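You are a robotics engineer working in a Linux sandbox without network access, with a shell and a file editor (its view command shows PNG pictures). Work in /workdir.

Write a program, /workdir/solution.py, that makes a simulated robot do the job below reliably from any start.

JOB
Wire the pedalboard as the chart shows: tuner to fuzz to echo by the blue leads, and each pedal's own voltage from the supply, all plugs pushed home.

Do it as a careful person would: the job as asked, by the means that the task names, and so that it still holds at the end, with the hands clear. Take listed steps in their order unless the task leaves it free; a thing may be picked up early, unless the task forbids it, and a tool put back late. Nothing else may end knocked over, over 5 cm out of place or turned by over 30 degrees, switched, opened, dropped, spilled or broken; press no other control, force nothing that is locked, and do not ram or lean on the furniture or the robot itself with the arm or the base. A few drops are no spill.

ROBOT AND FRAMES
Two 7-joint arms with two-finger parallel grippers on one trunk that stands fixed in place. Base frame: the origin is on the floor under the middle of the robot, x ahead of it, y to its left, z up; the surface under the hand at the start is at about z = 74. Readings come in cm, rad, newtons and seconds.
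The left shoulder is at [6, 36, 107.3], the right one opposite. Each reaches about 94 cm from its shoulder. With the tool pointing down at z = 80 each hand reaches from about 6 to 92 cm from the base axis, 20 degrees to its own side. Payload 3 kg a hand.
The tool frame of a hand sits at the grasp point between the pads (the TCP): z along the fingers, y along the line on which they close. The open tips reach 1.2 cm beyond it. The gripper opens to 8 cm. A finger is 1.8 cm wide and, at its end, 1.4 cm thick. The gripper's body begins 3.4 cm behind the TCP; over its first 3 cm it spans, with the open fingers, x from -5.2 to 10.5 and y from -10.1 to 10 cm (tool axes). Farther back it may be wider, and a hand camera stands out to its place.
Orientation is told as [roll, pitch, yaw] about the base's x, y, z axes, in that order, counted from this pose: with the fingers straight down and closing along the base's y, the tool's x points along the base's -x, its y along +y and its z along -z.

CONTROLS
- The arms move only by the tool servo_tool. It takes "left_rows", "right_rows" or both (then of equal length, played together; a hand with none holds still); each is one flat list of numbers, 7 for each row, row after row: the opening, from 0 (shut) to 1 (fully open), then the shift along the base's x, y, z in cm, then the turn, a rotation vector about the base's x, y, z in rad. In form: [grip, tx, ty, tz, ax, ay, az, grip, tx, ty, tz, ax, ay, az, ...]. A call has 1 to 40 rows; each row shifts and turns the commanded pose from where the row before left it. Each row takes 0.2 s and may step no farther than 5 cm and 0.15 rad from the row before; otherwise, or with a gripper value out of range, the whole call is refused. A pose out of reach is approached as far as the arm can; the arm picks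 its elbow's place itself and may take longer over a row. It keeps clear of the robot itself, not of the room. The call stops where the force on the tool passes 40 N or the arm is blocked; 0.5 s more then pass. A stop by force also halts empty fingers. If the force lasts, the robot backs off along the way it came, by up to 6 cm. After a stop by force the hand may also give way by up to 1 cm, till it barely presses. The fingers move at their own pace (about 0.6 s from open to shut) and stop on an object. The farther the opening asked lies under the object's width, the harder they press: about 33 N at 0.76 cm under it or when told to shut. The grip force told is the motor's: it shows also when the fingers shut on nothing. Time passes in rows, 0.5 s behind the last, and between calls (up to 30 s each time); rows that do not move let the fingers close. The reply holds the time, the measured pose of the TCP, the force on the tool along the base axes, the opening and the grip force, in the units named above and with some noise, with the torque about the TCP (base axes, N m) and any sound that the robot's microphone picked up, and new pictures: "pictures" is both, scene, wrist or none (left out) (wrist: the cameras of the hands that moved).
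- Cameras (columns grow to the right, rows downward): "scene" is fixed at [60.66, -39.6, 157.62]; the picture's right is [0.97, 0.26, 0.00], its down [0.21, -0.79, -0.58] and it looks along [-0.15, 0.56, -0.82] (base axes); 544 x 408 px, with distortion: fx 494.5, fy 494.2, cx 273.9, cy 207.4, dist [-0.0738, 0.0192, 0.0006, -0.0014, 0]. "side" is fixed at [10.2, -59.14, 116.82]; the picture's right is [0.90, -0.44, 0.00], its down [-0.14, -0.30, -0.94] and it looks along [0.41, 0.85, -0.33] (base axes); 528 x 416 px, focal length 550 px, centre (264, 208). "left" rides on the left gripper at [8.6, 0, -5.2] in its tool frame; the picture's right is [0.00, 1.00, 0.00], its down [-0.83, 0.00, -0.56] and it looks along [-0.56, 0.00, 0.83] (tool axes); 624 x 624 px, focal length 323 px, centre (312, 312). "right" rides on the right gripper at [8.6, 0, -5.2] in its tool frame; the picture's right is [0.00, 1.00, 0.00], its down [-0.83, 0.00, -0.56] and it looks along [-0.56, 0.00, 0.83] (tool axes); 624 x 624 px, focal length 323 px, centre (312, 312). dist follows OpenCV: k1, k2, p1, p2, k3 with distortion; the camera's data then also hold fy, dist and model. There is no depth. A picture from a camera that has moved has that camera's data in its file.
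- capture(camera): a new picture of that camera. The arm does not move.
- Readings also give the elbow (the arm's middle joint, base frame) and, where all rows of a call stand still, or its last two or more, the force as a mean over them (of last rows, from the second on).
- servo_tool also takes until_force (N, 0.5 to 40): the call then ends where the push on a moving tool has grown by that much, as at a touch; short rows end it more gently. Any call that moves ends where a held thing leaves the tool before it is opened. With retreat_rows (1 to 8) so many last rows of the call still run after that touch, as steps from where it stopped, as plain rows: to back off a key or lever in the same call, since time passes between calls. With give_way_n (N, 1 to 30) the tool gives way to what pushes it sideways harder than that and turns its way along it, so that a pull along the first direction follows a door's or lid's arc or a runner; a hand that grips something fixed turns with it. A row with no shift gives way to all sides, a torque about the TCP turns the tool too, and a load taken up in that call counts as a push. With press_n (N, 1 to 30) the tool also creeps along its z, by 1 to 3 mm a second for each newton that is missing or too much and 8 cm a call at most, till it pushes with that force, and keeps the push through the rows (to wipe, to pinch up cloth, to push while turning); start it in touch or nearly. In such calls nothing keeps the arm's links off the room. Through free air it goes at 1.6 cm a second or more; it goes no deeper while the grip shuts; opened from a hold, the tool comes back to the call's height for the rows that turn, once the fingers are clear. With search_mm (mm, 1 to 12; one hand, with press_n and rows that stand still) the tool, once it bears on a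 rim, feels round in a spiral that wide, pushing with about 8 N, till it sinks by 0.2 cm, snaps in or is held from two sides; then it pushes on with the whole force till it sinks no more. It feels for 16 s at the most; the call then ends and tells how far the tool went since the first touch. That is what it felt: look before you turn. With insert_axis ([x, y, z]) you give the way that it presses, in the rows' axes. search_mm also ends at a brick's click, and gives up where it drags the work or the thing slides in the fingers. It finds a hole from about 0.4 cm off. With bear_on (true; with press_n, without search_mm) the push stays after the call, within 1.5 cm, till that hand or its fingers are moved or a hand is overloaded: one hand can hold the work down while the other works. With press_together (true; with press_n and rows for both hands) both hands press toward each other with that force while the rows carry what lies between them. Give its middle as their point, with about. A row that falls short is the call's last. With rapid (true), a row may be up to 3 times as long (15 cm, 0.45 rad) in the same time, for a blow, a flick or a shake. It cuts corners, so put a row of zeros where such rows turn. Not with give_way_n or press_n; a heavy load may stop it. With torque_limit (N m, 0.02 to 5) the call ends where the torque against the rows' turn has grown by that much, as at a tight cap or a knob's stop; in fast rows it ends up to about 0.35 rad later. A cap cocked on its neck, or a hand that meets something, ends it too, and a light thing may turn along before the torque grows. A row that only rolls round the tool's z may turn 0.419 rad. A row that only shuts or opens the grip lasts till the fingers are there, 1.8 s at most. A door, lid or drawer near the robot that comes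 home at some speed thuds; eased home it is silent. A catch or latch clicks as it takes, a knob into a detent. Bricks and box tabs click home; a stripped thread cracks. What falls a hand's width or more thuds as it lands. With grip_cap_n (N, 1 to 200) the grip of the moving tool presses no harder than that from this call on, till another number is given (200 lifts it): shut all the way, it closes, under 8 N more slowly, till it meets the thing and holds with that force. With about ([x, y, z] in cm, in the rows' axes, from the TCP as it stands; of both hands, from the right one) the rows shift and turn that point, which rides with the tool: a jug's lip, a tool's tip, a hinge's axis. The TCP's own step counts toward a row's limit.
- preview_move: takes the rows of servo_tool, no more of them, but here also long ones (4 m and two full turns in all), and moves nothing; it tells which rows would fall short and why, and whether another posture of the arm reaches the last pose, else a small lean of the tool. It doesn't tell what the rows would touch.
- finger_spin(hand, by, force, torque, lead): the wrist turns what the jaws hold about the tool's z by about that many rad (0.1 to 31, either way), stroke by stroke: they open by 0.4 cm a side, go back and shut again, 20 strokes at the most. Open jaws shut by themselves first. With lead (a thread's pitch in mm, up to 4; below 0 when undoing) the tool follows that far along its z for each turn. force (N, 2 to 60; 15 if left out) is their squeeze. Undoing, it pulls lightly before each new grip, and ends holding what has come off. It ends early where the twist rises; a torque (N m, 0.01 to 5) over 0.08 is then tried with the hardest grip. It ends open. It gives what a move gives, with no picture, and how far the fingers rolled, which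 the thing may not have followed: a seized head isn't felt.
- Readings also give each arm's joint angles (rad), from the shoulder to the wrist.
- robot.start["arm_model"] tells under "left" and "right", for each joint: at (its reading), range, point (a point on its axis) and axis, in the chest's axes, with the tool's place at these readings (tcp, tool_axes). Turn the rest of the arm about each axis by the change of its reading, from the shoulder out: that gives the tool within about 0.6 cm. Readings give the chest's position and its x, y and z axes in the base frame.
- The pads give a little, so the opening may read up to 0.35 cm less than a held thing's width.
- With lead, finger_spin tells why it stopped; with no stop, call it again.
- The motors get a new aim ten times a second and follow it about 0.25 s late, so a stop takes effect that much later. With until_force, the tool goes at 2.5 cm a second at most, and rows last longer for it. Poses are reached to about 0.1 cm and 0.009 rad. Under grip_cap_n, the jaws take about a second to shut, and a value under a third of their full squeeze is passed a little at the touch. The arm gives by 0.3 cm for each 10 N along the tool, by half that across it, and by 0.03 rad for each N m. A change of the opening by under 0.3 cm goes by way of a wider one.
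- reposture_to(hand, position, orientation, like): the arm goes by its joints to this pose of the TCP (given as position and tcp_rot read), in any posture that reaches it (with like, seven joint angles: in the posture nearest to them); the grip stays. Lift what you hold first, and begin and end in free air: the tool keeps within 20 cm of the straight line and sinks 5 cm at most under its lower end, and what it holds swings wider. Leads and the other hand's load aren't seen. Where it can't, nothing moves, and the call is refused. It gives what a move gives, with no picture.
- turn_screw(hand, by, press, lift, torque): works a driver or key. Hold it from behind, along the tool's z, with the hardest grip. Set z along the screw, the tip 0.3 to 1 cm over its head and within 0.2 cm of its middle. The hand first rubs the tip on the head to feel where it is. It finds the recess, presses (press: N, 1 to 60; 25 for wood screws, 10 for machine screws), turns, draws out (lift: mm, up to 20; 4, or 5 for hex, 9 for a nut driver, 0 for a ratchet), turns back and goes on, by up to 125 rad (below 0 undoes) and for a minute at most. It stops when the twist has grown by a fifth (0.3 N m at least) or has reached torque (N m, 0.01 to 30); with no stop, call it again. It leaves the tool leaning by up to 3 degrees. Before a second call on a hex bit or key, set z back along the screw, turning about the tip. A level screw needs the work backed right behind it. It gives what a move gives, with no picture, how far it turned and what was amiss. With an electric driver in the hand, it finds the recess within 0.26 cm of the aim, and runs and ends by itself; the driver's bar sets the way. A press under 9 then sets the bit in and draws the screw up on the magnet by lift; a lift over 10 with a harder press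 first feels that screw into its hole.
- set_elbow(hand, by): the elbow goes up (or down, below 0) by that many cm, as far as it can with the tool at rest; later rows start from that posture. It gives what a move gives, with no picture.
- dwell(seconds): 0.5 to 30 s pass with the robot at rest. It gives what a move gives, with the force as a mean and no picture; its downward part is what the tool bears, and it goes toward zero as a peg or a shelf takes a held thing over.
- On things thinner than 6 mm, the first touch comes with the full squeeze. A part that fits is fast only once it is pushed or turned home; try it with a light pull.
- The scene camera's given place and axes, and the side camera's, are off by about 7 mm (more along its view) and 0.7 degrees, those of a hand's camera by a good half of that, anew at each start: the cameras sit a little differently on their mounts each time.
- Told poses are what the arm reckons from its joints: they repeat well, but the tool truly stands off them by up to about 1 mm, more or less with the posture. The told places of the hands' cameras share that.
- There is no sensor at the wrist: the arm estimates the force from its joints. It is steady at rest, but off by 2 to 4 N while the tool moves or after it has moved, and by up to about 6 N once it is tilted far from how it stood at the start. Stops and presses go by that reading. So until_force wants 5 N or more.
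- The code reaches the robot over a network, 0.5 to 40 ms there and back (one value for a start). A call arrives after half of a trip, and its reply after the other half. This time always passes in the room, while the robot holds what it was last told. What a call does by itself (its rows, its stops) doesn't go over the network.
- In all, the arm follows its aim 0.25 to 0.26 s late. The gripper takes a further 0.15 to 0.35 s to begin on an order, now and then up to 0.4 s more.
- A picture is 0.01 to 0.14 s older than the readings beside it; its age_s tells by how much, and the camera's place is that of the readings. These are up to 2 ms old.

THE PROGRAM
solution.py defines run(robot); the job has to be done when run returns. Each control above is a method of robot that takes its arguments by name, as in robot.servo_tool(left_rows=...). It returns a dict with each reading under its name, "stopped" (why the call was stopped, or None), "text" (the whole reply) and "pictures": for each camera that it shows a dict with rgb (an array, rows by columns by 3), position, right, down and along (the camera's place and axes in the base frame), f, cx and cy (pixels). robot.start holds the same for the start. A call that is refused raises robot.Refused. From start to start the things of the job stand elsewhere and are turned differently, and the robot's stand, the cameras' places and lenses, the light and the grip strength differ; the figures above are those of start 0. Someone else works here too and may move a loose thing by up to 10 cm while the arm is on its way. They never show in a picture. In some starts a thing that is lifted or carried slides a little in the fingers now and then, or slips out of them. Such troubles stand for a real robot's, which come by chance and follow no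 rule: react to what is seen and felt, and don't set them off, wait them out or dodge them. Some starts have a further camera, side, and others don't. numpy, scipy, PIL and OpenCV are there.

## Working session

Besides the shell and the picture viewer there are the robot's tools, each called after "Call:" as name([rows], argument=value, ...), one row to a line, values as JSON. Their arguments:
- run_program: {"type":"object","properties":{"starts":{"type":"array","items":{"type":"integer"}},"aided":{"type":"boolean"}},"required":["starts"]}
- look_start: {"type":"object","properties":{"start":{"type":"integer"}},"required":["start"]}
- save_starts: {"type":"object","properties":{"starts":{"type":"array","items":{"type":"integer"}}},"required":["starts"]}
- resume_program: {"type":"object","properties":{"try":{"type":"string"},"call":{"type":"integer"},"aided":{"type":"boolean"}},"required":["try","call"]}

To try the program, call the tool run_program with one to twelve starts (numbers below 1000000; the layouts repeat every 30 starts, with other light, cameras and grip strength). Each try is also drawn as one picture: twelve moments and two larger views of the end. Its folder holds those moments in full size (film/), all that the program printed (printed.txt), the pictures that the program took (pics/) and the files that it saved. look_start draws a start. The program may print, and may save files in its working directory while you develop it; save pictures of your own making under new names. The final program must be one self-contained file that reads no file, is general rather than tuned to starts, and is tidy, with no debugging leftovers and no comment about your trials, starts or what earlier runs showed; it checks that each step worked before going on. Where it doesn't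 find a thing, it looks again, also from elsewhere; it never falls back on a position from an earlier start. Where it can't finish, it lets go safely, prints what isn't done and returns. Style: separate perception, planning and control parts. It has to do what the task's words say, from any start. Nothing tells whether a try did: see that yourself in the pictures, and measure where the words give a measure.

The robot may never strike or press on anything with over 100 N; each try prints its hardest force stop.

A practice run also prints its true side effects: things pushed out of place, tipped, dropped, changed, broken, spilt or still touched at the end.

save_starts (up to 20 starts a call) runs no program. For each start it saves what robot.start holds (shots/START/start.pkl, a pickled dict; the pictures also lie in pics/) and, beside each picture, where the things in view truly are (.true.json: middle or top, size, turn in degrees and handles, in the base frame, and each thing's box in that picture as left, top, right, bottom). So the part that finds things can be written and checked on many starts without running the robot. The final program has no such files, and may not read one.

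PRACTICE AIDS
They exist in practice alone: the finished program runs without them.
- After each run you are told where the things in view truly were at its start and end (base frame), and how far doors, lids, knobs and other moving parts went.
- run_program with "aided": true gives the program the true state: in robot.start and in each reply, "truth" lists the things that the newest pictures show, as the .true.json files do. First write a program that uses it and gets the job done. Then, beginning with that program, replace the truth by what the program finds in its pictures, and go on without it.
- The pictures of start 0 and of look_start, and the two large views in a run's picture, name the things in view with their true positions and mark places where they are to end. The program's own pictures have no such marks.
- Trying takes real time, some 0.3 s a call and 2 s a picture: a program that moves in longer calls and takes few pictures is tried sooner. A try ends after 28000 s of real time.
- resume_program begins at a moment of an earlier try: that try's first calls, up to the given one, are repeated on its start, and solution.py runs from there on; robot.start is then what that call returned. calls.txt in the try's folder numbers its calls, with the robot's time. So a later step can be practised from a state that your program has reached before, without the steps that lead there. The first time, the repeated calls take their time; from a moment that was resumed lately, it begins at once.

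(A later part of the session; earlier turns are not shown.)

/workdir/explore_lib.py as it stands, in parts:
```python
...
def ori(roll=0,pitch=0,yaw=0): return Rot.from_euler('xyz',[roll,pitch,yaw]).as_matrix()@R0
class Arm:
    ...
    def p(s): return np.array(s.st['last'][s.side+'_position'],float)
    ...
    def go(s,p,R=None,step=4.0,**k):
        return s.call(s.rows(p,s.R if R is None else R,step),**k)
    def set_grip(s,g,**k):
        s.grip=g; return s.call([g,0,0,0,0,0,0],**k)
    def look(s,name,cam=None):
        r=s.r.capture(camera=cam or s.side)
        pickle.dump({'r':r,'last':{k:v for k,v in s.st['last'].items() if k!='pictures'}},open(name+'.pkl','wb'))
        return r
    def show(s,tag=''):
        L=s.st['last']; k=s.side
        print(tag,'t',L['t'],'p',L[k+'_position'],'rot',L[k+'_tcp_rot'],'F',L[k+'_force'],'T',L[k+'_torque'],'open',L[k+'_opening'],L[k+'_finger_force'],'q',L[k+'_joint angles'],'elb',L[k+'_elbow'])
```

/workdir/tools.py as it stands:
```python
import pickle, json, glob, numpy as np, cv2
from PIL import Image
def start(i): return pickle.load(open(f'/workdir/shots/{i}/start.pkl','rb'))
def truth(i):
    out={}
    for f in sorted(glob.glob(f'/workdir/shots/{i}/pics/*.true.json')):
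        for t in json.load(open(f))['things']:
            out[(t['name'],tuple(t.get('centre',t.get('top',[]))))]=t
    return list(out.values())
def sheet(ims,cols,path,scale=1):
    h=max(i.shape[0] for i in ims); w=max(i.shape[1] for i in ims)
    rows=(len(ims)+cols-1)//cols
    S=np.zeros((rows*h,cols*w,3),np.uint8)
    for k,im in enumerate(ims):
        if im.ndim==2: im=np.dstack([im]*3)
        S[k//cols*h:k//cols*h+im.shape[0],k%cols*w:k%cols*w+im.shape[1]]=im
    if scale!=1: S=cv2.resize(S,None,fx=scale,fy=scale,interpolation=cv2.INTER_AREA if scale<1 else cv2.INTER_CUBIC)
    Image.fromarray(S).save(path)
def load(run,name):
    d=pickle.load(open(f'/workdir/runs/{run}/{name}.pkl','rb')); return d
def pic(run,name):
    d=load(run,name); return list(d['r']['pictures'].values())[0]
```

Call:
run_program(starts=[0])

```text
start 0: the program ran to its end; ended at 185 s after 126 calls; force stops 1, the hardest at 40 N; side effects: none; picture: runs/006_start0/film.png
truly, at the start (base frame, cm): blue patch lead middle [43.2, 17.2, 74.3]; patch plug middle [39.0, 28.0, 74.7], turned 10.0 degrees; patch plug middle [43.2, 28.7, 74.7], turned 11.0 degrees; blue patch lead middle [48.1, 3.1, 74.4]; patch plug middle [50.8, -8.1, 74.7], turned -176.0 degrees; patch plug middle [46.7, -8.4, 74.7], turned -176.0 degrees; black power lead middle [51.3, 13.9, 74.3]; power plug middle [47.4, 23.6, 74.5], turned 10.0 degrees; power plug middle [51.6, 24.3, 74.5], turned 10.0 degrees; black power lead middle [37.8, 9.6, 74.3]; power plug middle [44.4, 1.5, 74.5], turned -152.0 degrees; power plug middle [40.7, -0.4, 74.5], turned -152.0 degrees; door lever middle [23.9, 55.1, 102.1], turned to -0.0 degrees (shut 0.0, open 40.0); pedalboard middle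 [64.5, 12.9, 77.9], turned -99.0 degrees; small valve middle [53.4, -18.4, 78.2], turned -30.0 degrees; fuse middle [47.5, -18.4, 76.0], turned -90.0 degrees
truly, at the end (base frame, cm): blue patch lead middle [43.2, 17.2, 74.3]; patch plug middle [39.0, 28.0, 74.7], turned 10.0 degrees; patch plug middle [43.2, 28.7, 74.7], turned 11.0 degrees; blue patch lead middle [48.1, 3.1, 74.4]; patch plug middle [50.8, -8.1, 74.7], turned -176.0 degrees; patch plug middle [46.7, -8.4, 74.7], turned -176.0 degrees; black power lead middle [51.3, 13.9, 74.3]; power plug middle [47.4, 23.6, 74.5], turned 10.0 degrees; power plug middle [51.6, 24.3, 74.5], turned 10.0 degrees; black power lead middle [37.8, 9.6, 74.3]; power plug middle [44.4, 1.5, 74.5], turned -152.0 degrees; power plug middle [40.7, -0.4, 74.5], turned -152.0 degrees; pedalboard middle [64.5, 12.9, 77.9], turned -99.0 degrees; rectifier valve middle [59.2, -18.4, 79.4], turned -65.0 degrees; small valve middle [53.4, -18.4, 78.2], turned -30.0 degrees; fuse middle [47.5, -18.4, 76.0], turned -90.0 degrees
truly, parts that move: door lever turns from 0 (shut) to 40 (open) degrees: -0 at the start, -0 to -0 on the way, -0 at the end
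 z 75.27 stop [-0.4, 1.3, 1.2] [0.04, -0.15, -0.18] 1.97
roll 8 z 75.61 stop [-0.8, 1.8, 0.3] [0.04, -0.05, -0.11] 1.97
roll 16 z 75.89 stop [0.0, 2.9, 1.1] [-0.23, 0.09, 0.2] 1.97
roll 24 z 76.14 stop [1.8, 2.9, 1.1] [-0.12, 0.39, 0.02] 1.97
pitch -10 z 75.40 stop [-1.4, 1.8, 1.8] [-0.12, -0.17, 0.07] 1.97
pitch -20 z 75.49 stop [-1.3, 2.9, 0.1] [-0.28, -0.03, -0.13] 1.97
pitch 15 z 75.48 stop [-2.0, 1.5, -1.6] [-0.13, -0.1, 0.02] 1.97
pitch 30 z 75.54 stop [1.4, 1.2, -1.1] [-0.08, 0.21, 0.11] 1.97
side d 10.6 z 75.63 free [-0.6, 1.5, 0.5] [-0.24, -0.21, 0.1] 1.97
side d 10.1 z 75.60 free [-1.8, 0.3, 0.1] [0.16, -0.24, -0.03] 1.97
side d 9.7 z 76.62 stop [-1.0, 0.6, 0.9] [-0.06, -0.14, -0.15] 1.97
side d 9.3 z 76.91 stop [-1.5, 1.8, 1.2] [-0.19, -0.25, -0.13] 1.97
side d 8.8 z 76.96 stop [-0.7, 0.9, 1.2] [-0.02, -0.03, -0.02] 1.97
side d 8 z 77.00 stop [0.4, 1.2, 2.2] [0.02, 0.12, 0.01] 1.97
STOP stopped in row 3 (left hand): the arm was blocked (forearm on something outside); the commanded pose is now the measured one
STOP stopped in row 1 (left hand): the arm was blocked; the commanded pose is now the measured one
front d 5 z 75.70 free [-1.0, 1.6, -0.5] [-0.1, -0.18, -0.03] 1.97
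front d 4 z 75.59 free [-0.2, -0.3, -0.9] [0.09, 0.07, -0.01] 1.97
front d 3.2 z 75.62 free [0.5, 0.4, 1.4] [-0.25, 0.12, 0.1] 1.97
front d 2.8 z 75.62 free [-1.4, 1.5, 0.2] [-0.12, -0.13, -0.01] 1.97
front d 2.4 z 75.48 free [-1.2, 2.5, 1.0] [0.0, -0.09, -0.01] 1.97
front d 2.0 z 75.57 free [-1.3, 3.3, 0.0] [-0.3, -0.07, -0.04] 1.97
front mid d 5 z 75.93 stop [-1.2, 1.1, 0.5] [0.09, -0.32, 0.01] 1.97
front mid d 4 z 75.95 stop [-1.3, 1.5, 1.1] [-0.14, -0.3, 0.02] 1.97
front mid d 3.2 z 75.97 stop [0.2, 1.0, 1.2] [-0.04, -0.03, 0.04] 1.97
diag d 10.6 z 75.64 free [-1.1, 2.8, 0.6] [-0.26, -0.39, 0.0] 1.97
diag d 10.1 z 75.63 free [-1.4, 0.8, -0.6] [0.04, -0.06, -0.08] 1.97
diag d 9.7 z 75.56 free [-0.8, 2.9, -0.2] [-0.29, -0.09, 0.01] 1.97
diag d 9.3 z 75.70 free [-1.4, 0.6, -0.4] [-0.13, -0.17, 0.02] 1.97
diag d 8.8 z 75.46 free [-0.2, 1.1, -1.3] [-0.14, -0.05, -0.03] 1.97
 t 182.0 p [47.97, 20.02, 105.0] rot [0.002, 0.007, 0.005] F [-0.5, 2.2, 0.7] T [-0.16, -0.12, -0.01] open 1.97 0.0 q [0.093, -0.276, 0.26, 2.419, 0.086, 0.998, 0.302] elb [4.9, 33.99, 139.9]
 t 185.0 p [47.95, 20.0, 105.03] rot [-0.003, -0.005, 1.571] F [-2.0, 0.5, 0.0] T [0.07, -0.22, -0.1] open 1.97 0.0 q [-0.101, -0.302, 0.449, 2.423, 0.147, 0.997, 1.822] elb [4.11, 32.21, 139.69]
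wall 128.57663655281067
```

```bash
cd /workdir && head -c 2600 runs/006_start0/printed.txt; echo; sed -n 58,66p runs/006_start0/calls.txt | cut -c1-300; python3 -c "
from tools import *
R='006_start0'
import glob
fs=sorted(glob.glob('runs/006_start0/film/*')); print(fs)
ims=[np.array(Image.open(f).convert('RGB')) for f in fs]; print(ims[0].shape)
sheet([pic(R,n)['rgb'][::-1,::-1] for n in ['side','back']]+[ims[5],ims[6],ims[7],ims[8]],3,'tmp/a.png')
"
```

```text
{'stopped': None, 'text': 'left hand would fall short: row 1 (row 1: the arm is stretched; short by 18.9 cm and 0.384 rad; no clear posture reaches the last pose from here)', 'left hand would fall short': 'row 1 (row 1: the arm is stretched; short by 18.9 cm and 0.384 rad; no clear posture reaches the last pose from here)', 'pictures': {}}
{'stopped': None, 'text': 'every row is in reach', 'every row is in reach': '', 'pictures': {}}
{'stopped': None, 'text': 'every row is in reach', 'every row is in reach': '', 'pictures': {}}
roll 0 z 75.27 stop [-0.4, 1.3, 1.2] [0.04, -0.15, -0.18] 1.97
roll 8 z 75.61 stop [-0.8, 1.8, 0.3] [0.04, -0.05, -0.11] 1.97
roll 16 z 75.89 stop [0.0, 2.9, 1.1] [-0.23, 0.09, 0.2] 1.97
roll 24 z 76.14 stop [1.8, 2.9, 1.1] [-0.12, 0.39, 0.02] 1.97
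pitch -10 z 75.40 stop [-1.4, 1.8, 1.8] [-0.12, -0.17, 0.07] 1.97
pitch -20 z 75.49 stop [-1.3, 2.9, 0.1] [-0.28, -0.03, -0.13] 1.97
pitch 15 z 75.48 stop [-2.0, 1.5, -1.6] [-0.13, -0.1, 0.02] 1.97
pitch 30 z 75.54 stop [1.4, 1.2, -1.1] [-0.08, 0.21, 0.11] 1.97
side d 10.6 z 75.63 free [-0.6, 1.5, 0.5] [-0.24, -0.21, 0.1] 1.97
side d 10.1 z 75.60 free [-1.8, 0.3, 0.1] [0.16, -0.24, -0.03] 1.97
side d 9.7 z 76.62 stop [-1.0, 0.6, 0.9] [-0.06, -0.14, -0.15] 1.97
side d 9.3 z 76.91 stop [-1.5, 1.8, 1.2] [-0.19, -0.25, -0.13] 1.97
side d 8.8 z 76.96 stop [-0.7, 0.9, 1.2] [-0.02, -0.03, -0.02] 1.97
side d 8 z 77.00 stop [0.4, 1.2, 2.2] [0.02, 0.12, 0.01] 1.97
STOP stopped in row 3 (left hand): the arm was blocked (forearm on something outside); the commanded pose is now the measured one
STOP stopped in row 1 (left hand): the arm was blocked; the commanded pose is now the measured one
front d 5 z 75.70 free [-1.0, 1.6, -0.5] [-0.1, -0.18, -0.03] 1.97
front d 4 z 75.59 free [-0.2, -0.3, -0.9] [0.09, 0.07, -0.01] 1.97
front d 3.2 z 75.62 free [0.5, 0.4, 1.4] [-0.25, 0.12, 0.1] 1.97
front d 2.8 z 75.62 free [-1.4, 1.5, 0.2] [-0.12, -0.13, -0.01] 1.97
front d 2.4 z 75.48 free [-1.2, 2.5, 1.0] [0.0, -0.09, -0.01] 1.97
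front d 2.0 z 75.57 free [-1.3, 3.3, 0.0] [-0.3, -0.07, -0.04] 1.97
front mid d 5 z 75.93 stop [-1.2, 1.1, 0.5] [0.09, -0.32, 0.01] 1.97
front mid d 4 z 75.95 stop [-1.3, 1.5, 1.1] [-0.14, -0.3, 0.02] 1.97
front mid d 3.2 z 75.97 stop [0.2, 1.0, 1.2] [-0.04, -0.03, 0.04] 1.97
diag d 10.6 z 75.64 free [-1.1, 2.8, 0.6] [-0.26, -0.39, 0.0] 1.97
diag d 10.1 z 75.63 free [-1.4, 0.8, -0.6] [0.04, -0.06, -0.08] 1.97
diag d 9.7 z 75.56 free [-0.8, 2.9, -0.2] [-0.29, -0.09, 0.01] 1.97
diag d 9.3 z 75.70 free [-1.4, 0.6, -0.4] [-0.13, -0.17, 0.02] 1.97
diag d 8.8 z 75.46 free [-0.2, 1.1, -1.3]
58 77.3 s servo_tool
59 78.1 s servo_tool
60 80.6 s servo_tool
61 81.3 s servo_tool
62 84.3 s servo_tool
63 85.7 s servo_tool
64 87.4 s servo_tool
65 92.5 s servo_tool
66 93.2 s servo_tool
['runs/006_start0/film/00_0s.png', 'runs/006_start0/film/01_11s.png', 'runs/006_start0/film/02_30s.png', 'runs/006_start0/film/03_42s.png', 'runs/006_start0/film/04_61s.png', 'runs/006_start0/film/05_73s.png', 'runs/006_start0/film/06_92s.png', 'runs/006_start0/film/07_104s.png', 'runs/006_start0/film/08_124s.png', 'runs/006_start0/film/09_138s.png', 'runs/006_start0/film/10_169s.png', 'runs/006_start0/film/11_185s.png']
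(400, 640, 3)
```

View /workdir/tmp/a.png

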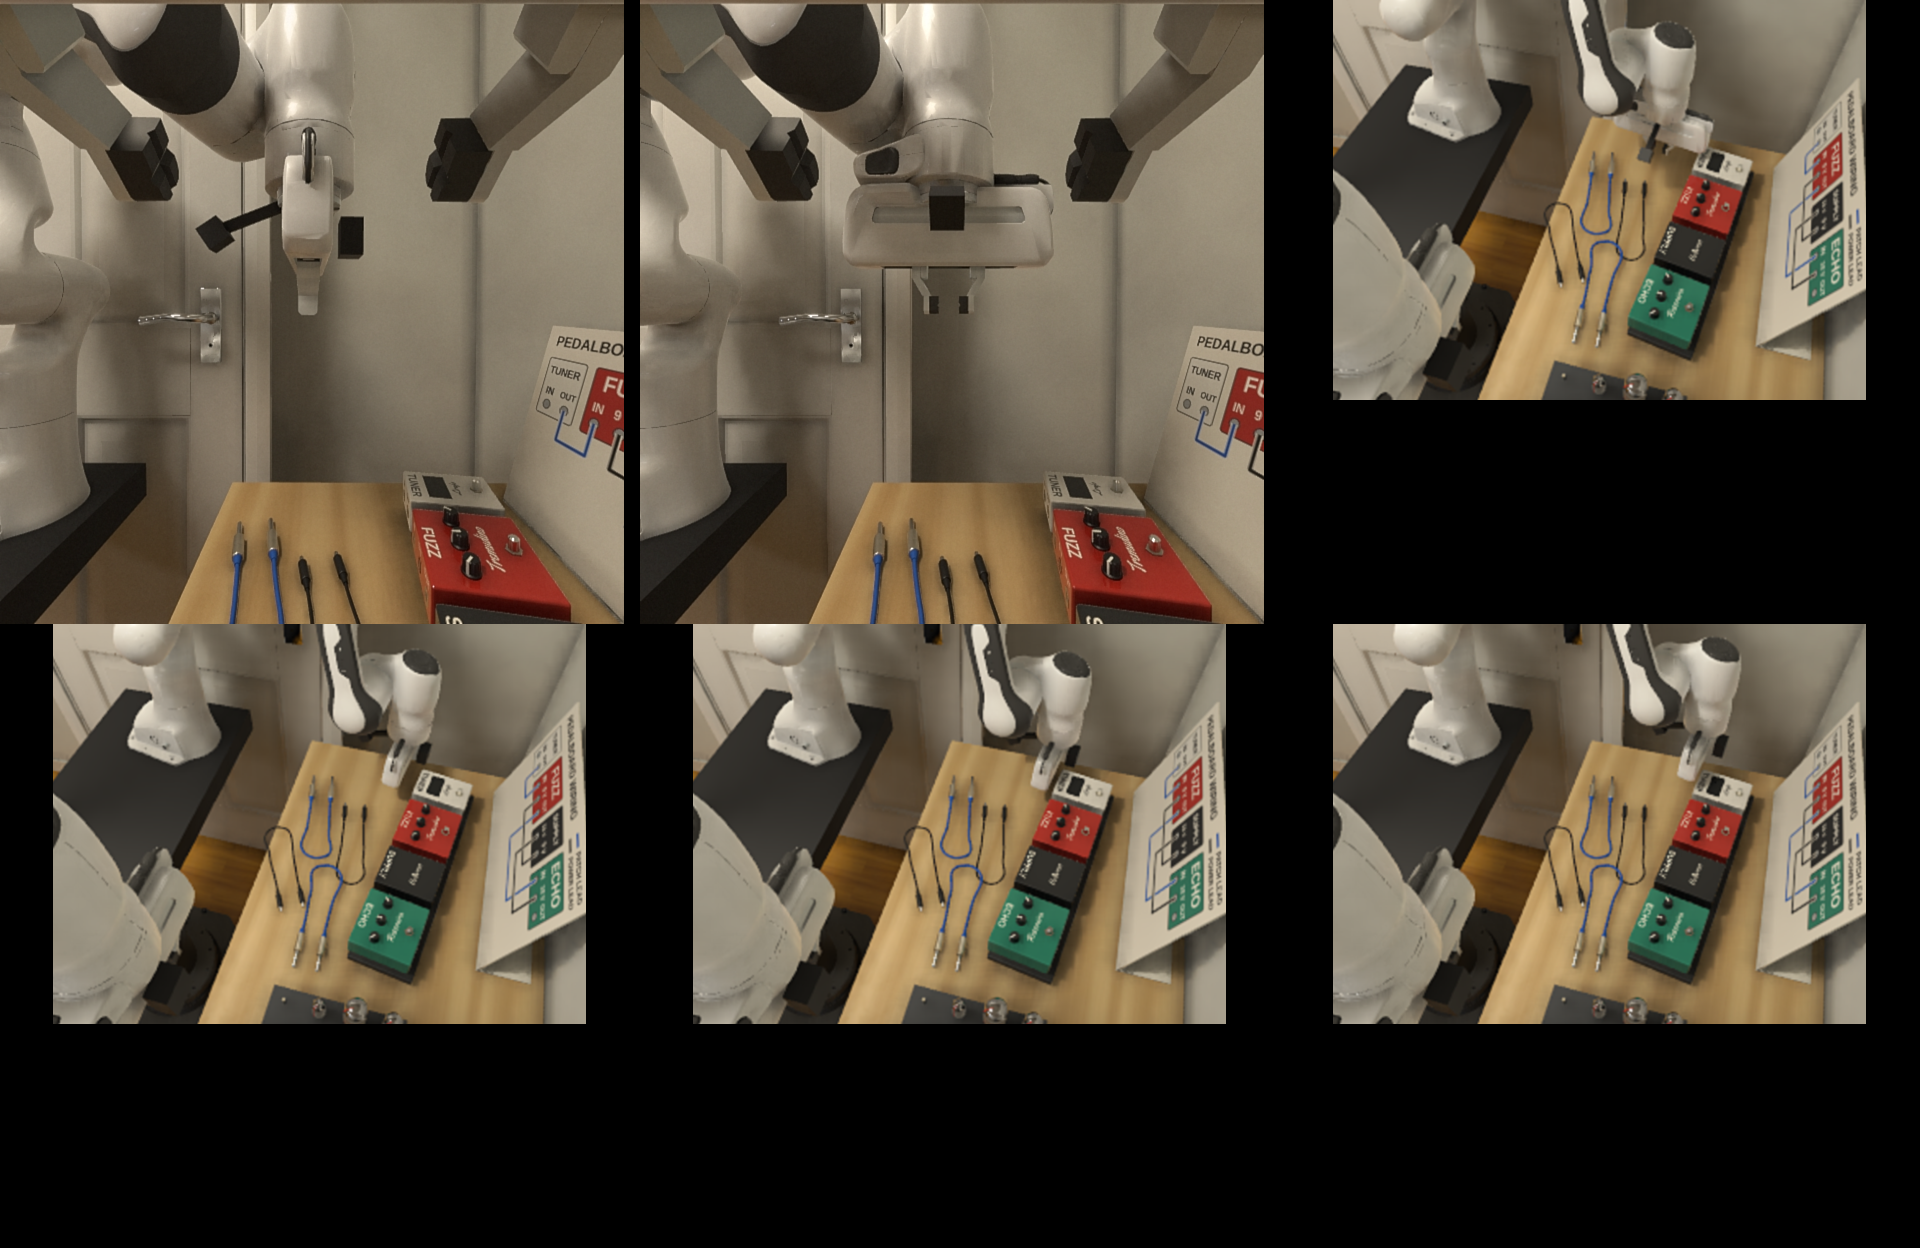

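```bash
cd /workdir && cat explore_lib.py > solution.py; cat >> solution.py <<'E'
Z=np.array([0,0,1.])
def run(robot):
    st={'last':robot.start}
    L=Arm(robot,'left',st); Rr=Arm(robot,'right',st); L.grip=0.25
    L.show('resumed')
    yaw=np.radians(-9); f=np.array([np.cos(yaw),np.sin(yaw),0]); l=np.array([-f[1],f[0],0]); c=np.array([64.5,12.9,0])-6.15*f
    Rr.go([30,-5,112],ori(0,-0.5,1.57)); Rr.go([30,0,116],ori(0,-0.9,1.57)); Rr.look('a'); L.look('s','scene')
    Rr.go([45,-5,116],ori(0,-0.9,1.57)); Rr.look('b')
    L.go([48,33,80],ori(0,0,yaw)); L.show()
    for y in (35,37,38.3):
        L.go([57,y,80],step=1,until_force=10); L.show()
    Rr.look('c')
E
sed -n 50,62p runs/006_start0/calls.txt
```

```text
50 67.8 s servo_tool
51 68.5 s servo_tool
52 71.1 s servo_tool
53 71.9 s servo_tool
54 72.6 s servo_tool
55 73.3 s servo_tool
56 75.8 s servo_tool
57 76.6 s servo_tool
58 77.3 s servo_tool
59 78.1 s servo_tool
60 80.6 s servo_tool
61 81.3 s servo_tool
62 84.3 s servo_tool
```

Call:
resume_program(try="006_start0", call=61)

```text
start 0: the program ran to its end; ended at 98 s after 11 calls; force stops 1, the hardest at 40 N; side effects: none; picture: runs/007_start0/film.png
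truly, at the start (base frame, cm): blue patch lead middle [43.2, 17.2, 74.3]; patch plug middle [39.0, 28.0, 74.7], turned 10.0 degrees; patch plug middle [43.2, 28.7, 74.7], turned 11.0 degrees; blue patch lead middle [48.1, 3.1, 74.4]; patch plug middle [50.8, -8.1, 74.7], turned -176.0 degrees; patch plug middle [46.7, -8.4, 74.7], turned -176.0 degrees; black power lead middle [51.3, 13.9, 74.3]; power plug middle [47.4, 23.6, 74.5], turned 10.0 degrees; power plug middle [51.6, 24.3, 74.5], turned 10.0 degrees; black power lead middle [37.8, 9.6, 74.3]; power plug middle [44.4, 1.5, 74.5], turned -152.0 degrees; power plug middle [40.7, -0.4, 74.5], turned -152.0 degrees; door lever middle [23.9, 55.1, 102.1], turned to -0.0 degrees (shut 0.0, open 40.0); pedalboard middle [64.5, 12.9, 77.9], turned -99.0 degrees; small valve middle [53.4, -18.4, 78.2], turned -30.0 degrees; fuse middle [47.5, -18.4, 76.0], turned -90.0 degrees
truly, at the end (base frame, cm): blue patch lead middle [43.2, 17.2, 74.3]; patch plug middle [39.0, 28.0, 74.7], turned 10.0 degrees; patch plug middle [43.2, 28.7, 74.7], turned 11.0 degrees; blue patch lead middle [48.1, 3.1, 74.4]; patch plug middle [50.8, -8.1, 74.7], turned -176.0 degrees; patch plug middle [46.7, -8.4, 74.7], turned -176.0 degrees; black power lead middle [51.3, 13.9, 74.3]; power plug middle [47.4, 23.6, 74.5], turned 10.0 degrees; power plug middle [51.6, 24.3, 74.5], turned 10.0 degrees; black power lead middle [37.8, 9.6, 74.3]; power plug middle [44.4, 1.5, 74.5], turned -152.0 degrees; power plug middle [40.7, -0.4, 74.5], turned -152.0 degrees; pedalboard middle [64.5, 12.9, 77.9], turned -99.0 degrees; wiring chart middle [82.8, 16.8, 87.7], turned -91.0 degrees; rectifier valve middle [59.2, -18.4, 79.4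], turned -65.0 degrees; small valve middle [53.4, -18.4, 78.2], turned -30.0 degrees
truly, parts that move: door lever turns from 0 (shut) to 40 (open) degrees: -0 at the start, -0 to -0 on the way, -0 at the end
resumed t 81.3 p [53.31, 32.95, 78.94] rot [0.007, 0.003, 1.415] F [0.3, 1.8, -0.7] T [-0.07, -0.07, -0.02] open 1.97 0.1 q [0.061, 0.372, 0.003, 2.459, 0.005, 0.316, 1.473] elb [25.09, 34.79, 133.8]
 t 89.8 p [47.98, 33.08, 79.94] rot [-0.002, -0.003, -0.169] F [0.8, 2.3, 0.4] T [-0.23, 0.11, -0.07] open 1.97 0.1 q [-0.283, 0.267, 0.291, 2.635, -0.293, 0.257, 0.112] elb [22.0, 38.19, 135.71]
 t 94.1 p [57.03, 34.95, 80.02] rot [-0.002, -0.002, -0.164] F [-0.8, 1.2, -0.4] T [-0.15, -0.24, -0.06] open 1.97 0.1 q [-0.319, 0.426, 0.3, 2.34, -0.307, 0.408, 0.073] elb [25.99, 40.01, 132.8]
 t 95.4 p [56.98, 37.0, 80.04] rot [-0.002, -0.002, -0.166] F [-0.3, 1.4, -2.3] T [-0.23, -0.05, 0.0] open 1.97 0.2 q [-0.354, 0.424, 0.295, 2.342, -0.3, 0.405, 0.028] elb [25.8, 40.81, 132.78]
STOP stopped in row 2 (left hand): the arm was blocked (forearm on something outside); the commanded pose is now the measured one
 t 97.6 p [57.1, 37.64, 80.08] rot [-0.003, -0.003, -0.173] F [-0.5, 1.4, -0.4] T [-0.24, -0.05, -0.06] open 1.97 0.1 q [-0.272, 0.415, 0.213, 2.342, -0.211, 0.4, -0.056] elb [25.91, 39.69, 133.0]
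```

```bash
cd /workdir && python3 -c "
from tools import *
R='007_start0'
sheet([pic(R,n)['rgb'][::-1,::-1] for n in ['a','b','c']],3,'tmp/a.png')
"
```

```text
(no output)
```

View /workdir/tmp/a.png

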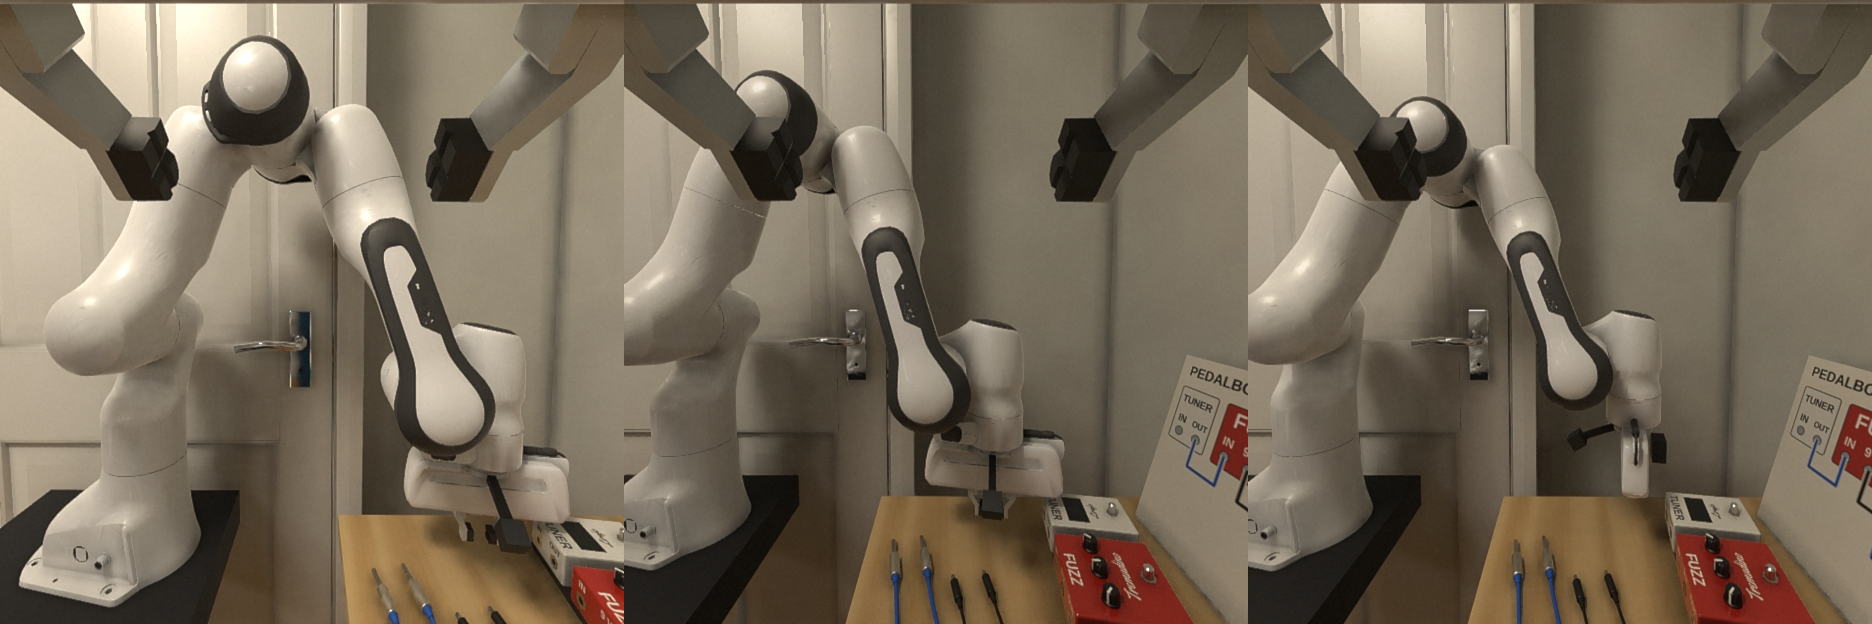

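```bash
cd /workdir
cat explore_lib.py > solution.py; cat >> solution.py <<'E'
import time
Z=np.array([0,0,1.])
def run(robot):
    st={'last':robot.start}
    L=Arm(robot,'left',st); Rr=Arm(robot,'right',st)
    log=[]
    oc=L.call
    def call(rows,**k):
        q=st['last']['left_joint angles']; r=oc(rows,**k); log.append((q,rows,r['left_joint angles'],r['left_elbow'])); pickle.dump(log,open('log.pkl','wb')); return r
    L.call=call
    Rr.go([40,-30,110],ori())
    yaw=np.radians(-9); f=np.array([np.cos(yaw),np.sin(yaw),0]); l=np.array([-f[1],f[0],0]); c=np.array([64.5,12.9,0])-6.15*f
    n=[0]
    def tr(name):
        r=L.look('s%d'%n[0],'scene'); 
        print(n[0],'tcp s,d,z',np.round([(L.p-c)@l,-(L.p-c)@f,L.p[2]],1),[(x['name'][:5],np.round([(x['centre']-c)@l,-(x['centre']-c)@f,x['centre'][2]],1).tolist(),x['yaw']+99,x['tilt']) for x in r['truth'] if name in x['name']]); n[0]+=1; return r
    L.go([50,25,100],ori()); L.show()
    st['last']=robot.set_elbow(hand='left',by=-2); L.show('elbow down')
    st['last']=robot.set_elbow(hand='left',by=5); L.show('elbow up')
    def pick(tag,cen,a,kind,m):
        d=np.array([np.cos(a),np.sin(a),0])
        off,D=(-1.0,1.4) if kind=='patch' else (-0.2,1.05)
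        g=np.array(cen)+off*d; g[2]=75.38
        w=1.8*np.tan(abs(m))+D/np.cos(m)+1.1
        L.grip=w/8
        L.go([*L.p[:2],86]); L.go([*g[:2],84],ori(0,0,a+m)); L.go([*g[:2],77.5],ori(0,0,a+m))
        L.go(g,ori(0,0,a+m),step=0.5,until_force=8); L.show('down'); L.look(tag+'a')
        L.set_grip(0); L.show('shut'); L.look(tag+'b'); tr(kind+' plug'); return g
    g=pick('A',[51.6,24.3,74.5],np.radians(100),'power',np.radians(-55))
    L.go([*g[:2],84],step=1.5)
    for z in (92,100,108):
        L.go([48,22,z],step=1.5); tr('power plug')
    L.go(c+6.8*l-7*f+108*Z,ori(0,0,yaw),step=1.5); tr('power plug')
    for z in (98,90,83,78.8):
        L.go(c+6.8*l-7*f+z*Z,step=1); tr('power plug')
    L.look('Al')
    hole=c+6.8*l+(77.95+75.38-74.53)*Z
    L.go(hole-3.2*f,step=1); L.go(hole-3.2*f,ori(0,0,yaw));  L.look('Ap')
    for k in range(12):
        r=L.call([0,*(0.2*f),0,0,0]); 
        F=np.array(r['left_force']); print('  depth %.2f'%((L.p-hole)@f+2.4),(F@np.array([f,l,Z]).T).round(1),[x for x in r['text'].split('\n') if 'hear' in x])
        if abs(F@f)>16: break
    L.look('Ai');tr('power plug')
    L.set_grip(0.24); L.go(L.p+8*Z,step=2); tr('power plug')
    L.go([48,15,102],ori(0,0.25,0)); L.look('Atop')
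    g=pick('B',[46.7,-8.4,74.7],np.radians(-86),'patch',np.radians(45))
    L.go([*g[:2],84],step=1.5); L.look('Bc')
    L.go([46,-3,100],step=1.5); tr('patch plug')
    L.go([48,0,111],step=1.5); tr('patch plug')
    L.go(c-12*l-9*f+111*Z,ori(0,0,yaw),step=1.5); tr('patch plug')
    for z in (100,90,83,78.8):
        L.go(c-12*l-9*f+z*Z,step=1); tr('patch plug')
    L.look('Bl')
    L.go(c-12*l-5.5*f+78.6*Z,step=1); tr('patch plug'); L.look('Bp')
E
```

```text
(no output)
```

Call:
run_program(starts=[0], aided=true)

```text
start 0: the program ran to its end; ended at 75 s after 80 calls; force stops 1, the hardest at 40 N; side effects: pb patch1 b is still touched; picture: runs/008_start0/film.png
truly, at the start (base frame, cm): blue patch lead middle [43.2, 17.2, 74.3]; patch plug middle [39.0, 28.0, 74.7], turned 10.0 degrees; patch plug middle [43.2, 28.7, 74.7], turned 11.0 degrees; blue patch lead middle [48.1, 3.1, 74.4]; patch plug middle [50.8, -8.1, 74.7], turned -176.0 degrees; patch plug middle [46.7, -8.4, 74.7], turned -176.0 degrees; black power lead middle [51.3, 13.9, 74.3]; power plug middle [47.4, 23.6, 74.5], turned 10.0 degrees; power plug middle [51.6, 24.3, 74.5], turned 10.0 degrees; black power lead middle [37.8, 9.6, 74.3]; power plug middle [44.4, 1.5, 74.5], turned -152.0 degrees; power plug middle [40.7, -0.4, 74.5], turned -152.0 degrees; door lever middle [23.9, 55.1, 102.1], turned to -0.0 degrees (shut 0.0, open 40.0); pedalboard middle [64.5, 12.9, 77.9], turned -99.0 degrees; small valve middle [53.4, -18.4, 78.2], turned -30.0 degrees; fuse middle [47.5, -18.4, 76.0], turned -90.0 degrees
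truly, at the end (base frame, cm): blue patch lead middle [43.2, 17.2, 74.3]; patch plug middle [39.0, 28.0, 74.7], turned 10.0 degrees; patch plug middle [43.2, 28.7, 74.7], turned 11.0 degrees; blue patch lead middle [38.5, 3.5, 75.8]; patch plug middle [46.0, 9.9, 74.8], turned -68.0 degrees; patch plug middle [51.8, 2.8, 77.9], turned -99.0 degrees; black power lead middle [51.6, 13.9, 74.3]; power plug middle [47.4, 23.6, 74.6], turned 11.0 degrees; power plug middle [51.6, 24.3, 74.5], turned 10.0 degrees; black power lead middle [35.7, 9.3, 74.2]; power plug middle [37.9, -0.6, 74.5], turned -175.0 degrees; power plug middle [36.7, -1.0, 74.5], turned -168.0 degrees; pedalboard middle [64.5, 12.9, 77.9], turned -99.0 degrees; small valve middle [53.4, -18.4, 78.2], turned -30.0 degrees; fuse middle [47.5, -18.4, 76.0], turned -90.0 degrees; rectifier valve middle [59.2, -18.4, 79.4], turned -65.0 degrees
truly, parts that move: door lever turns from 0 (shut) to 40 (open) degrees: -0 at the start, -0 to -0 on the way, -0 at the end
9.2, 8.4, 74.5], 109.0, 90), ('power', [-14.4, 11.9, 74.5], -53.0, 90), ('power', [-16.9, 15.3, 74.5], -53.0, 90)]
10 tcp s,d,z [ 6.8  0.9 86.8] [('power', [7.9, 12.4, 74.5], 109.0, 90), ('power', [9.2, 8.4, 74.5], 109.0, 90), ('power', [-14.4, 11.9, 74.5], -53.0, 90), ('power', [-16.9, 15.3, 74.5], -53.0, 90)]
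down t 54.2 p [46.71, -7.38, 75.37] rot [0.0, 0.002, -0.714] F [-0.8, 1.5, 0.6] T [-0.18, -0.16, 0.14] open 4.9 0.0 q [0.435, 0.726, 0.36, 1.983, -0.492, 0.52, 0.429] elb [28.99, 22.09, 125.79]
shut t 56.0 p [46.7, -7.3, 75.36] rot [-0.002, 0.003, -0.719] F [-1.2, 1.3, 0.6] T [-0.03, -0.17, 0.07] open 1.26 33.0 q [0.429, 0.726, 0.365, 1.983, -0.489, 0.522, 0.421] elb [29.1, 22.19, 125.8]
11 tcp s,d,z [-22.7   8.3  75.4] [('patch', [10.9, 21.4, 74.7], 109.0, 90), ('patch', [12.3, 17.4, 74.7], 110.0, 90), ('patch', [-22.1, 4.6, 74.7], -54.0, 90), ('patch', [-23.1, 7.8, 74.7], -32.0, 91)]
12 tcp s,d,z [-18.6   9.6 100. ] [('patch', [10.9, 21.4, 74.7], 109.0, 90), ('patch', [12.3, 17.4, 74.7], 110.0, 90), ('patch', [-13.5, 10.8, 76.7], 51.0, 44), ('patch', [-18.9, 9.2, 99.4], -32.0, 91)]
13 tcp s,d,z [-15.3   8.1 111.1] [('patch', [10.9, 21.4, 74.7], 109.0, 90), ('patch', [12.3, 17.4, 74.7], 110.0, 90), ('patch', [-7.6, 16.1, 79.8], 126.0, 6), ('patch', [-15.6, 7.6, 110.4], -32.0, 91)]
14 tcp s,d,z [-12.    9.1 111. ] [('patch', [10.9, 21.4, 74.7], 109.0, 90), ('patch', [12.3, 17.4, 74.7], 110.0, 90), ('patch', [-10.8, 18.2, 79.5], 158.0, 6), ('patch', [-12.0, 8.4, 110.4], 0.0, 91)]
15 tcp s,d,z [-12.1   8.9 100. ] [('patch', [10.9, 21.4, 74.7], 109.0, 90), ('patch', [12.3, 17.4, 74.7], 110.0, 90), ('patch', [-9.7, 19.9, 77.3], 99.0, 24), ('patch', [-12.1, 8.3, 99.3], 0.0, 91)]
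16 tcp s,d,z [-12.   9.  90.] [('patch', [10.9, 21.4, 74.7], 109.0, 90), ('patch', [12.3, 17.4, 74.7], 110.0, 90), ('patch', [-5.9, 11.7, 74.8], 31.0, 82), ('patch', [-11.9, 8.4, 89.4], 0.0, 91)]
17 tcp s,d,z [-12.   9.  83.] [('patch', [10.9, 21.4, 74.7], 109.0, 90), ('patch', [12.3, 17.4, 74.7], 110.0, 90), ('patch', [-5.9, 11.7, 74.8], 31.0, 82), ('patch', [-11.9, 8.4, 82.3], 0.0, 91)]
18 tcp s,d,z [-12.    9.   78.8] [('patch', [10.9, 21.4, 74.7], 109.0, 90), ('patch', [12.3, 17.4, 74.7], 110.0, 90), ('patch', [-5.9, 11.7, 74.8], 31.0, 82), ('patch', [-12.0, 8.4, 78.1], 0.0, 91)]
19 tcp s,d,z [-12.    5.5  78.6] [('patch', [10.9, 21.4, 74.7], 109.0, 90), ('patch', [12.3, 17.4, 74.7], 110.0, 90), ('patch', [-5.9, 11.7, 74.8], 31.0, 82), ('patch', [-12.0, 4.8, 77.9], 0.0, 91)]
```

```bash
cd /workdir; cut -c1-260 runs/008_start0/printed.txt | head -24; python3 -c "
from tools import *
R='008_start0'
sheet([pic(R,n)['rgb'] for n in ['Aa','Ab','Ba','Bb','Bl','Bp']],3,'tmp/a.png',0.8)
"
```

```text
 t 3.3 p [50.02, 24.99, 99.95] rot [0.002, -0.002, 0.0] F [-0.1, 2.3, 0.2] T [-0.01, -0.01, -0.09] open 7.99 0.1 q [0.099, -0.187, 0.145, 2.478, 0.033, 0.846, 0.222] elb [7.99, 34.6, 139.91]
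elbow down t 5.2 p [50.01, 24.97, 100.02] rot [0.0, 0.0, 0.0] F [1.1, 0.8, -0.2] T [0.06, 0.07, -0.15] open 7.99 0.0 q [-0.833, -0.375, 1.059, 2.461, 0.415, 0.913, -0.068] elb [6.11, 25.41, 138.2]
elbow up t 6.7 p [50.01, 25.0, 100.0] rot [0.0, -0.002, 0.0] F [-0.1, 2.0, 0.8] T [-0.06, -0.13, -0.19] open 7.99 0.1 q [-0.356, -0.223, 0.597, 2.475, 0.164, 0.859, 0.12] elb [7.3, 31.5, 139.58]
STOP stopped in row 4 (left hand): the force on the tool passed its limit at 40 N (the readings are from after the stop); the commanded pose is now the measured one
down t 12.1 p [51.61, 24.12, 76.84] rot [-0.007, 0.0, 0.787] F [-0.9, 0.9, -0.8] T [0.03, -0.16, -0.01] open 5.51 0.0 q [-0.066, 0.449, 0.251, 2.447, -0.393, 0.272, 1.328] elb [27.01, 35.29, 132.34]
shut t 13.5 p [51.61, 24.11, 76.86] rot [-0.007, 0.0, 0.787] F [-1.2, 1.5, -1.1] T [-0.06, -0.17, -0.04] open 0.0 25.7 q [-0.066, 0.449, 0.251, 2.445, -0.393, 0.274, 1.328] elb [27.01, 35.29, 132.34]
0 tcp s,d,z [ 9.1  8.3 76.9] [('power', [7.9, 12.4, 74.5], 109.0, 90), ('power', [9.2, 8.4, 74.5], 109.0, 90), ('power', [-14.4, 11.9, 74.5], -53.0, 90), ('power', [-16.9, 15.3, 74.5], -53.0, 90)]
1 tcp s,d,z [ 6.3 11.5 92. ] [('power', [7.9, 12.4, 74.5], 109.0, 90), ('power', [9.2, 8.4, 74.5], 109.0, 90), ('power', [-14.4, 11.9, 74.5], -53.0, 90), ('power', [-16.9, 15.3, 74.5], -53.0, 90)]
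2 tcp s,d,z [  6.4  11.7 100. ] [('power', [7.9, 12.4, 74.5], 109.0, 90), ('power', [9.2, 8.4, 74.5], 109.0, 90), ('power', [-14.4, 11.9, 74.5], -53.0, 90), ('power', [-16.9, 15.3, 74.5], -53.0, 90)]
3 tcp s,d,z [  6.4  11.5 108. ] [('power', [7.9, 12.4, 74.5], 109.0, 90), ('power', [9.2, 8.4, 74.5], 109.0, 90), ('power', [-14.4, 11.9, 74.5], -53.0, 90), ('power', [-16.9, 15.3, 74.5], -53.0, 90)]
4 tcp s,d,z [  6.8   7.1 108. ] [('power', [7.9, 12.4, 74.5], 109.0, 90), ('power', [9.2, 8.4, 74.5], 109.0, 90), ('power', [-14.4, 11.9, 74.5], -53.0, 90), ('power', [-16.9, 15.3, 74.5], -53.0, 90)]
5 tcp s,d,z [ 6.8  7.  98. ] [('power', [7.9, 12.4, 74.5], 109.0, 90), ('power', [9.2, 8.4, 74.5], 109.0, 90), ('power', [-14.4, 11.9, 74.5], -53.0, 90), ('power', [-16.9, 15.3, 74.5], -53.0, 90)]
6 tcp s,d,z [ 6.8  6.9 90. ] [('power', [7.9, 12.4, 74.5], 109.0, 90), ('power', [9.2, 8.4, 74.5], 109.0, 90), ('power', [-14.4, 11.9, 74.5], -53.0, 90), ('power', [-16.9, 15.3, 74.5], -53.0, 90)]
7 tcp s,d,z [ 6.8  7.1 83. ] [('power', [7.9, 12.4, 74.5], 109.0, 90), ('power', [9.2, 8.4, 74.5], 109.0, 90), ('power', [-14.4, 11.9, 74.5], -53.0, 90), ('power', [-16.9, 15.3, 74.5], -53.0, 90)]
8 tcp s,d,z [ 6.8  7.  78.8] [('power', [7.9, 12.4, 74.5], 109.0, 90), ('power', [9.2, 8.4, 74.5], 109.0, 90), ('power', [-14.4, 11.9, 74.5], -53.0, 90), ('power', [-16.9, 15.3, 74.5], -53.0, 90)]
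  depth -0.58 [-1.4  2.7 -0.2] []
  depth -0.46 [-1.3  2.1 -0.3] []
  depth -0.26 [-1.1  2.5  0.8] []
  depth -0.05 [-1.6  1.2  0.6] []
  depth 0.15 [-0.8  1.2  0.4] []
  depth 0.39 [-0.9  0.4  0.1] []
  depth 0.50 [-0.6  0.6  0. ] []
  depth 0.75 [-1.1  1.2  1.4] []
  depth 0.93 [-1.4  1.5  0. ] []
```

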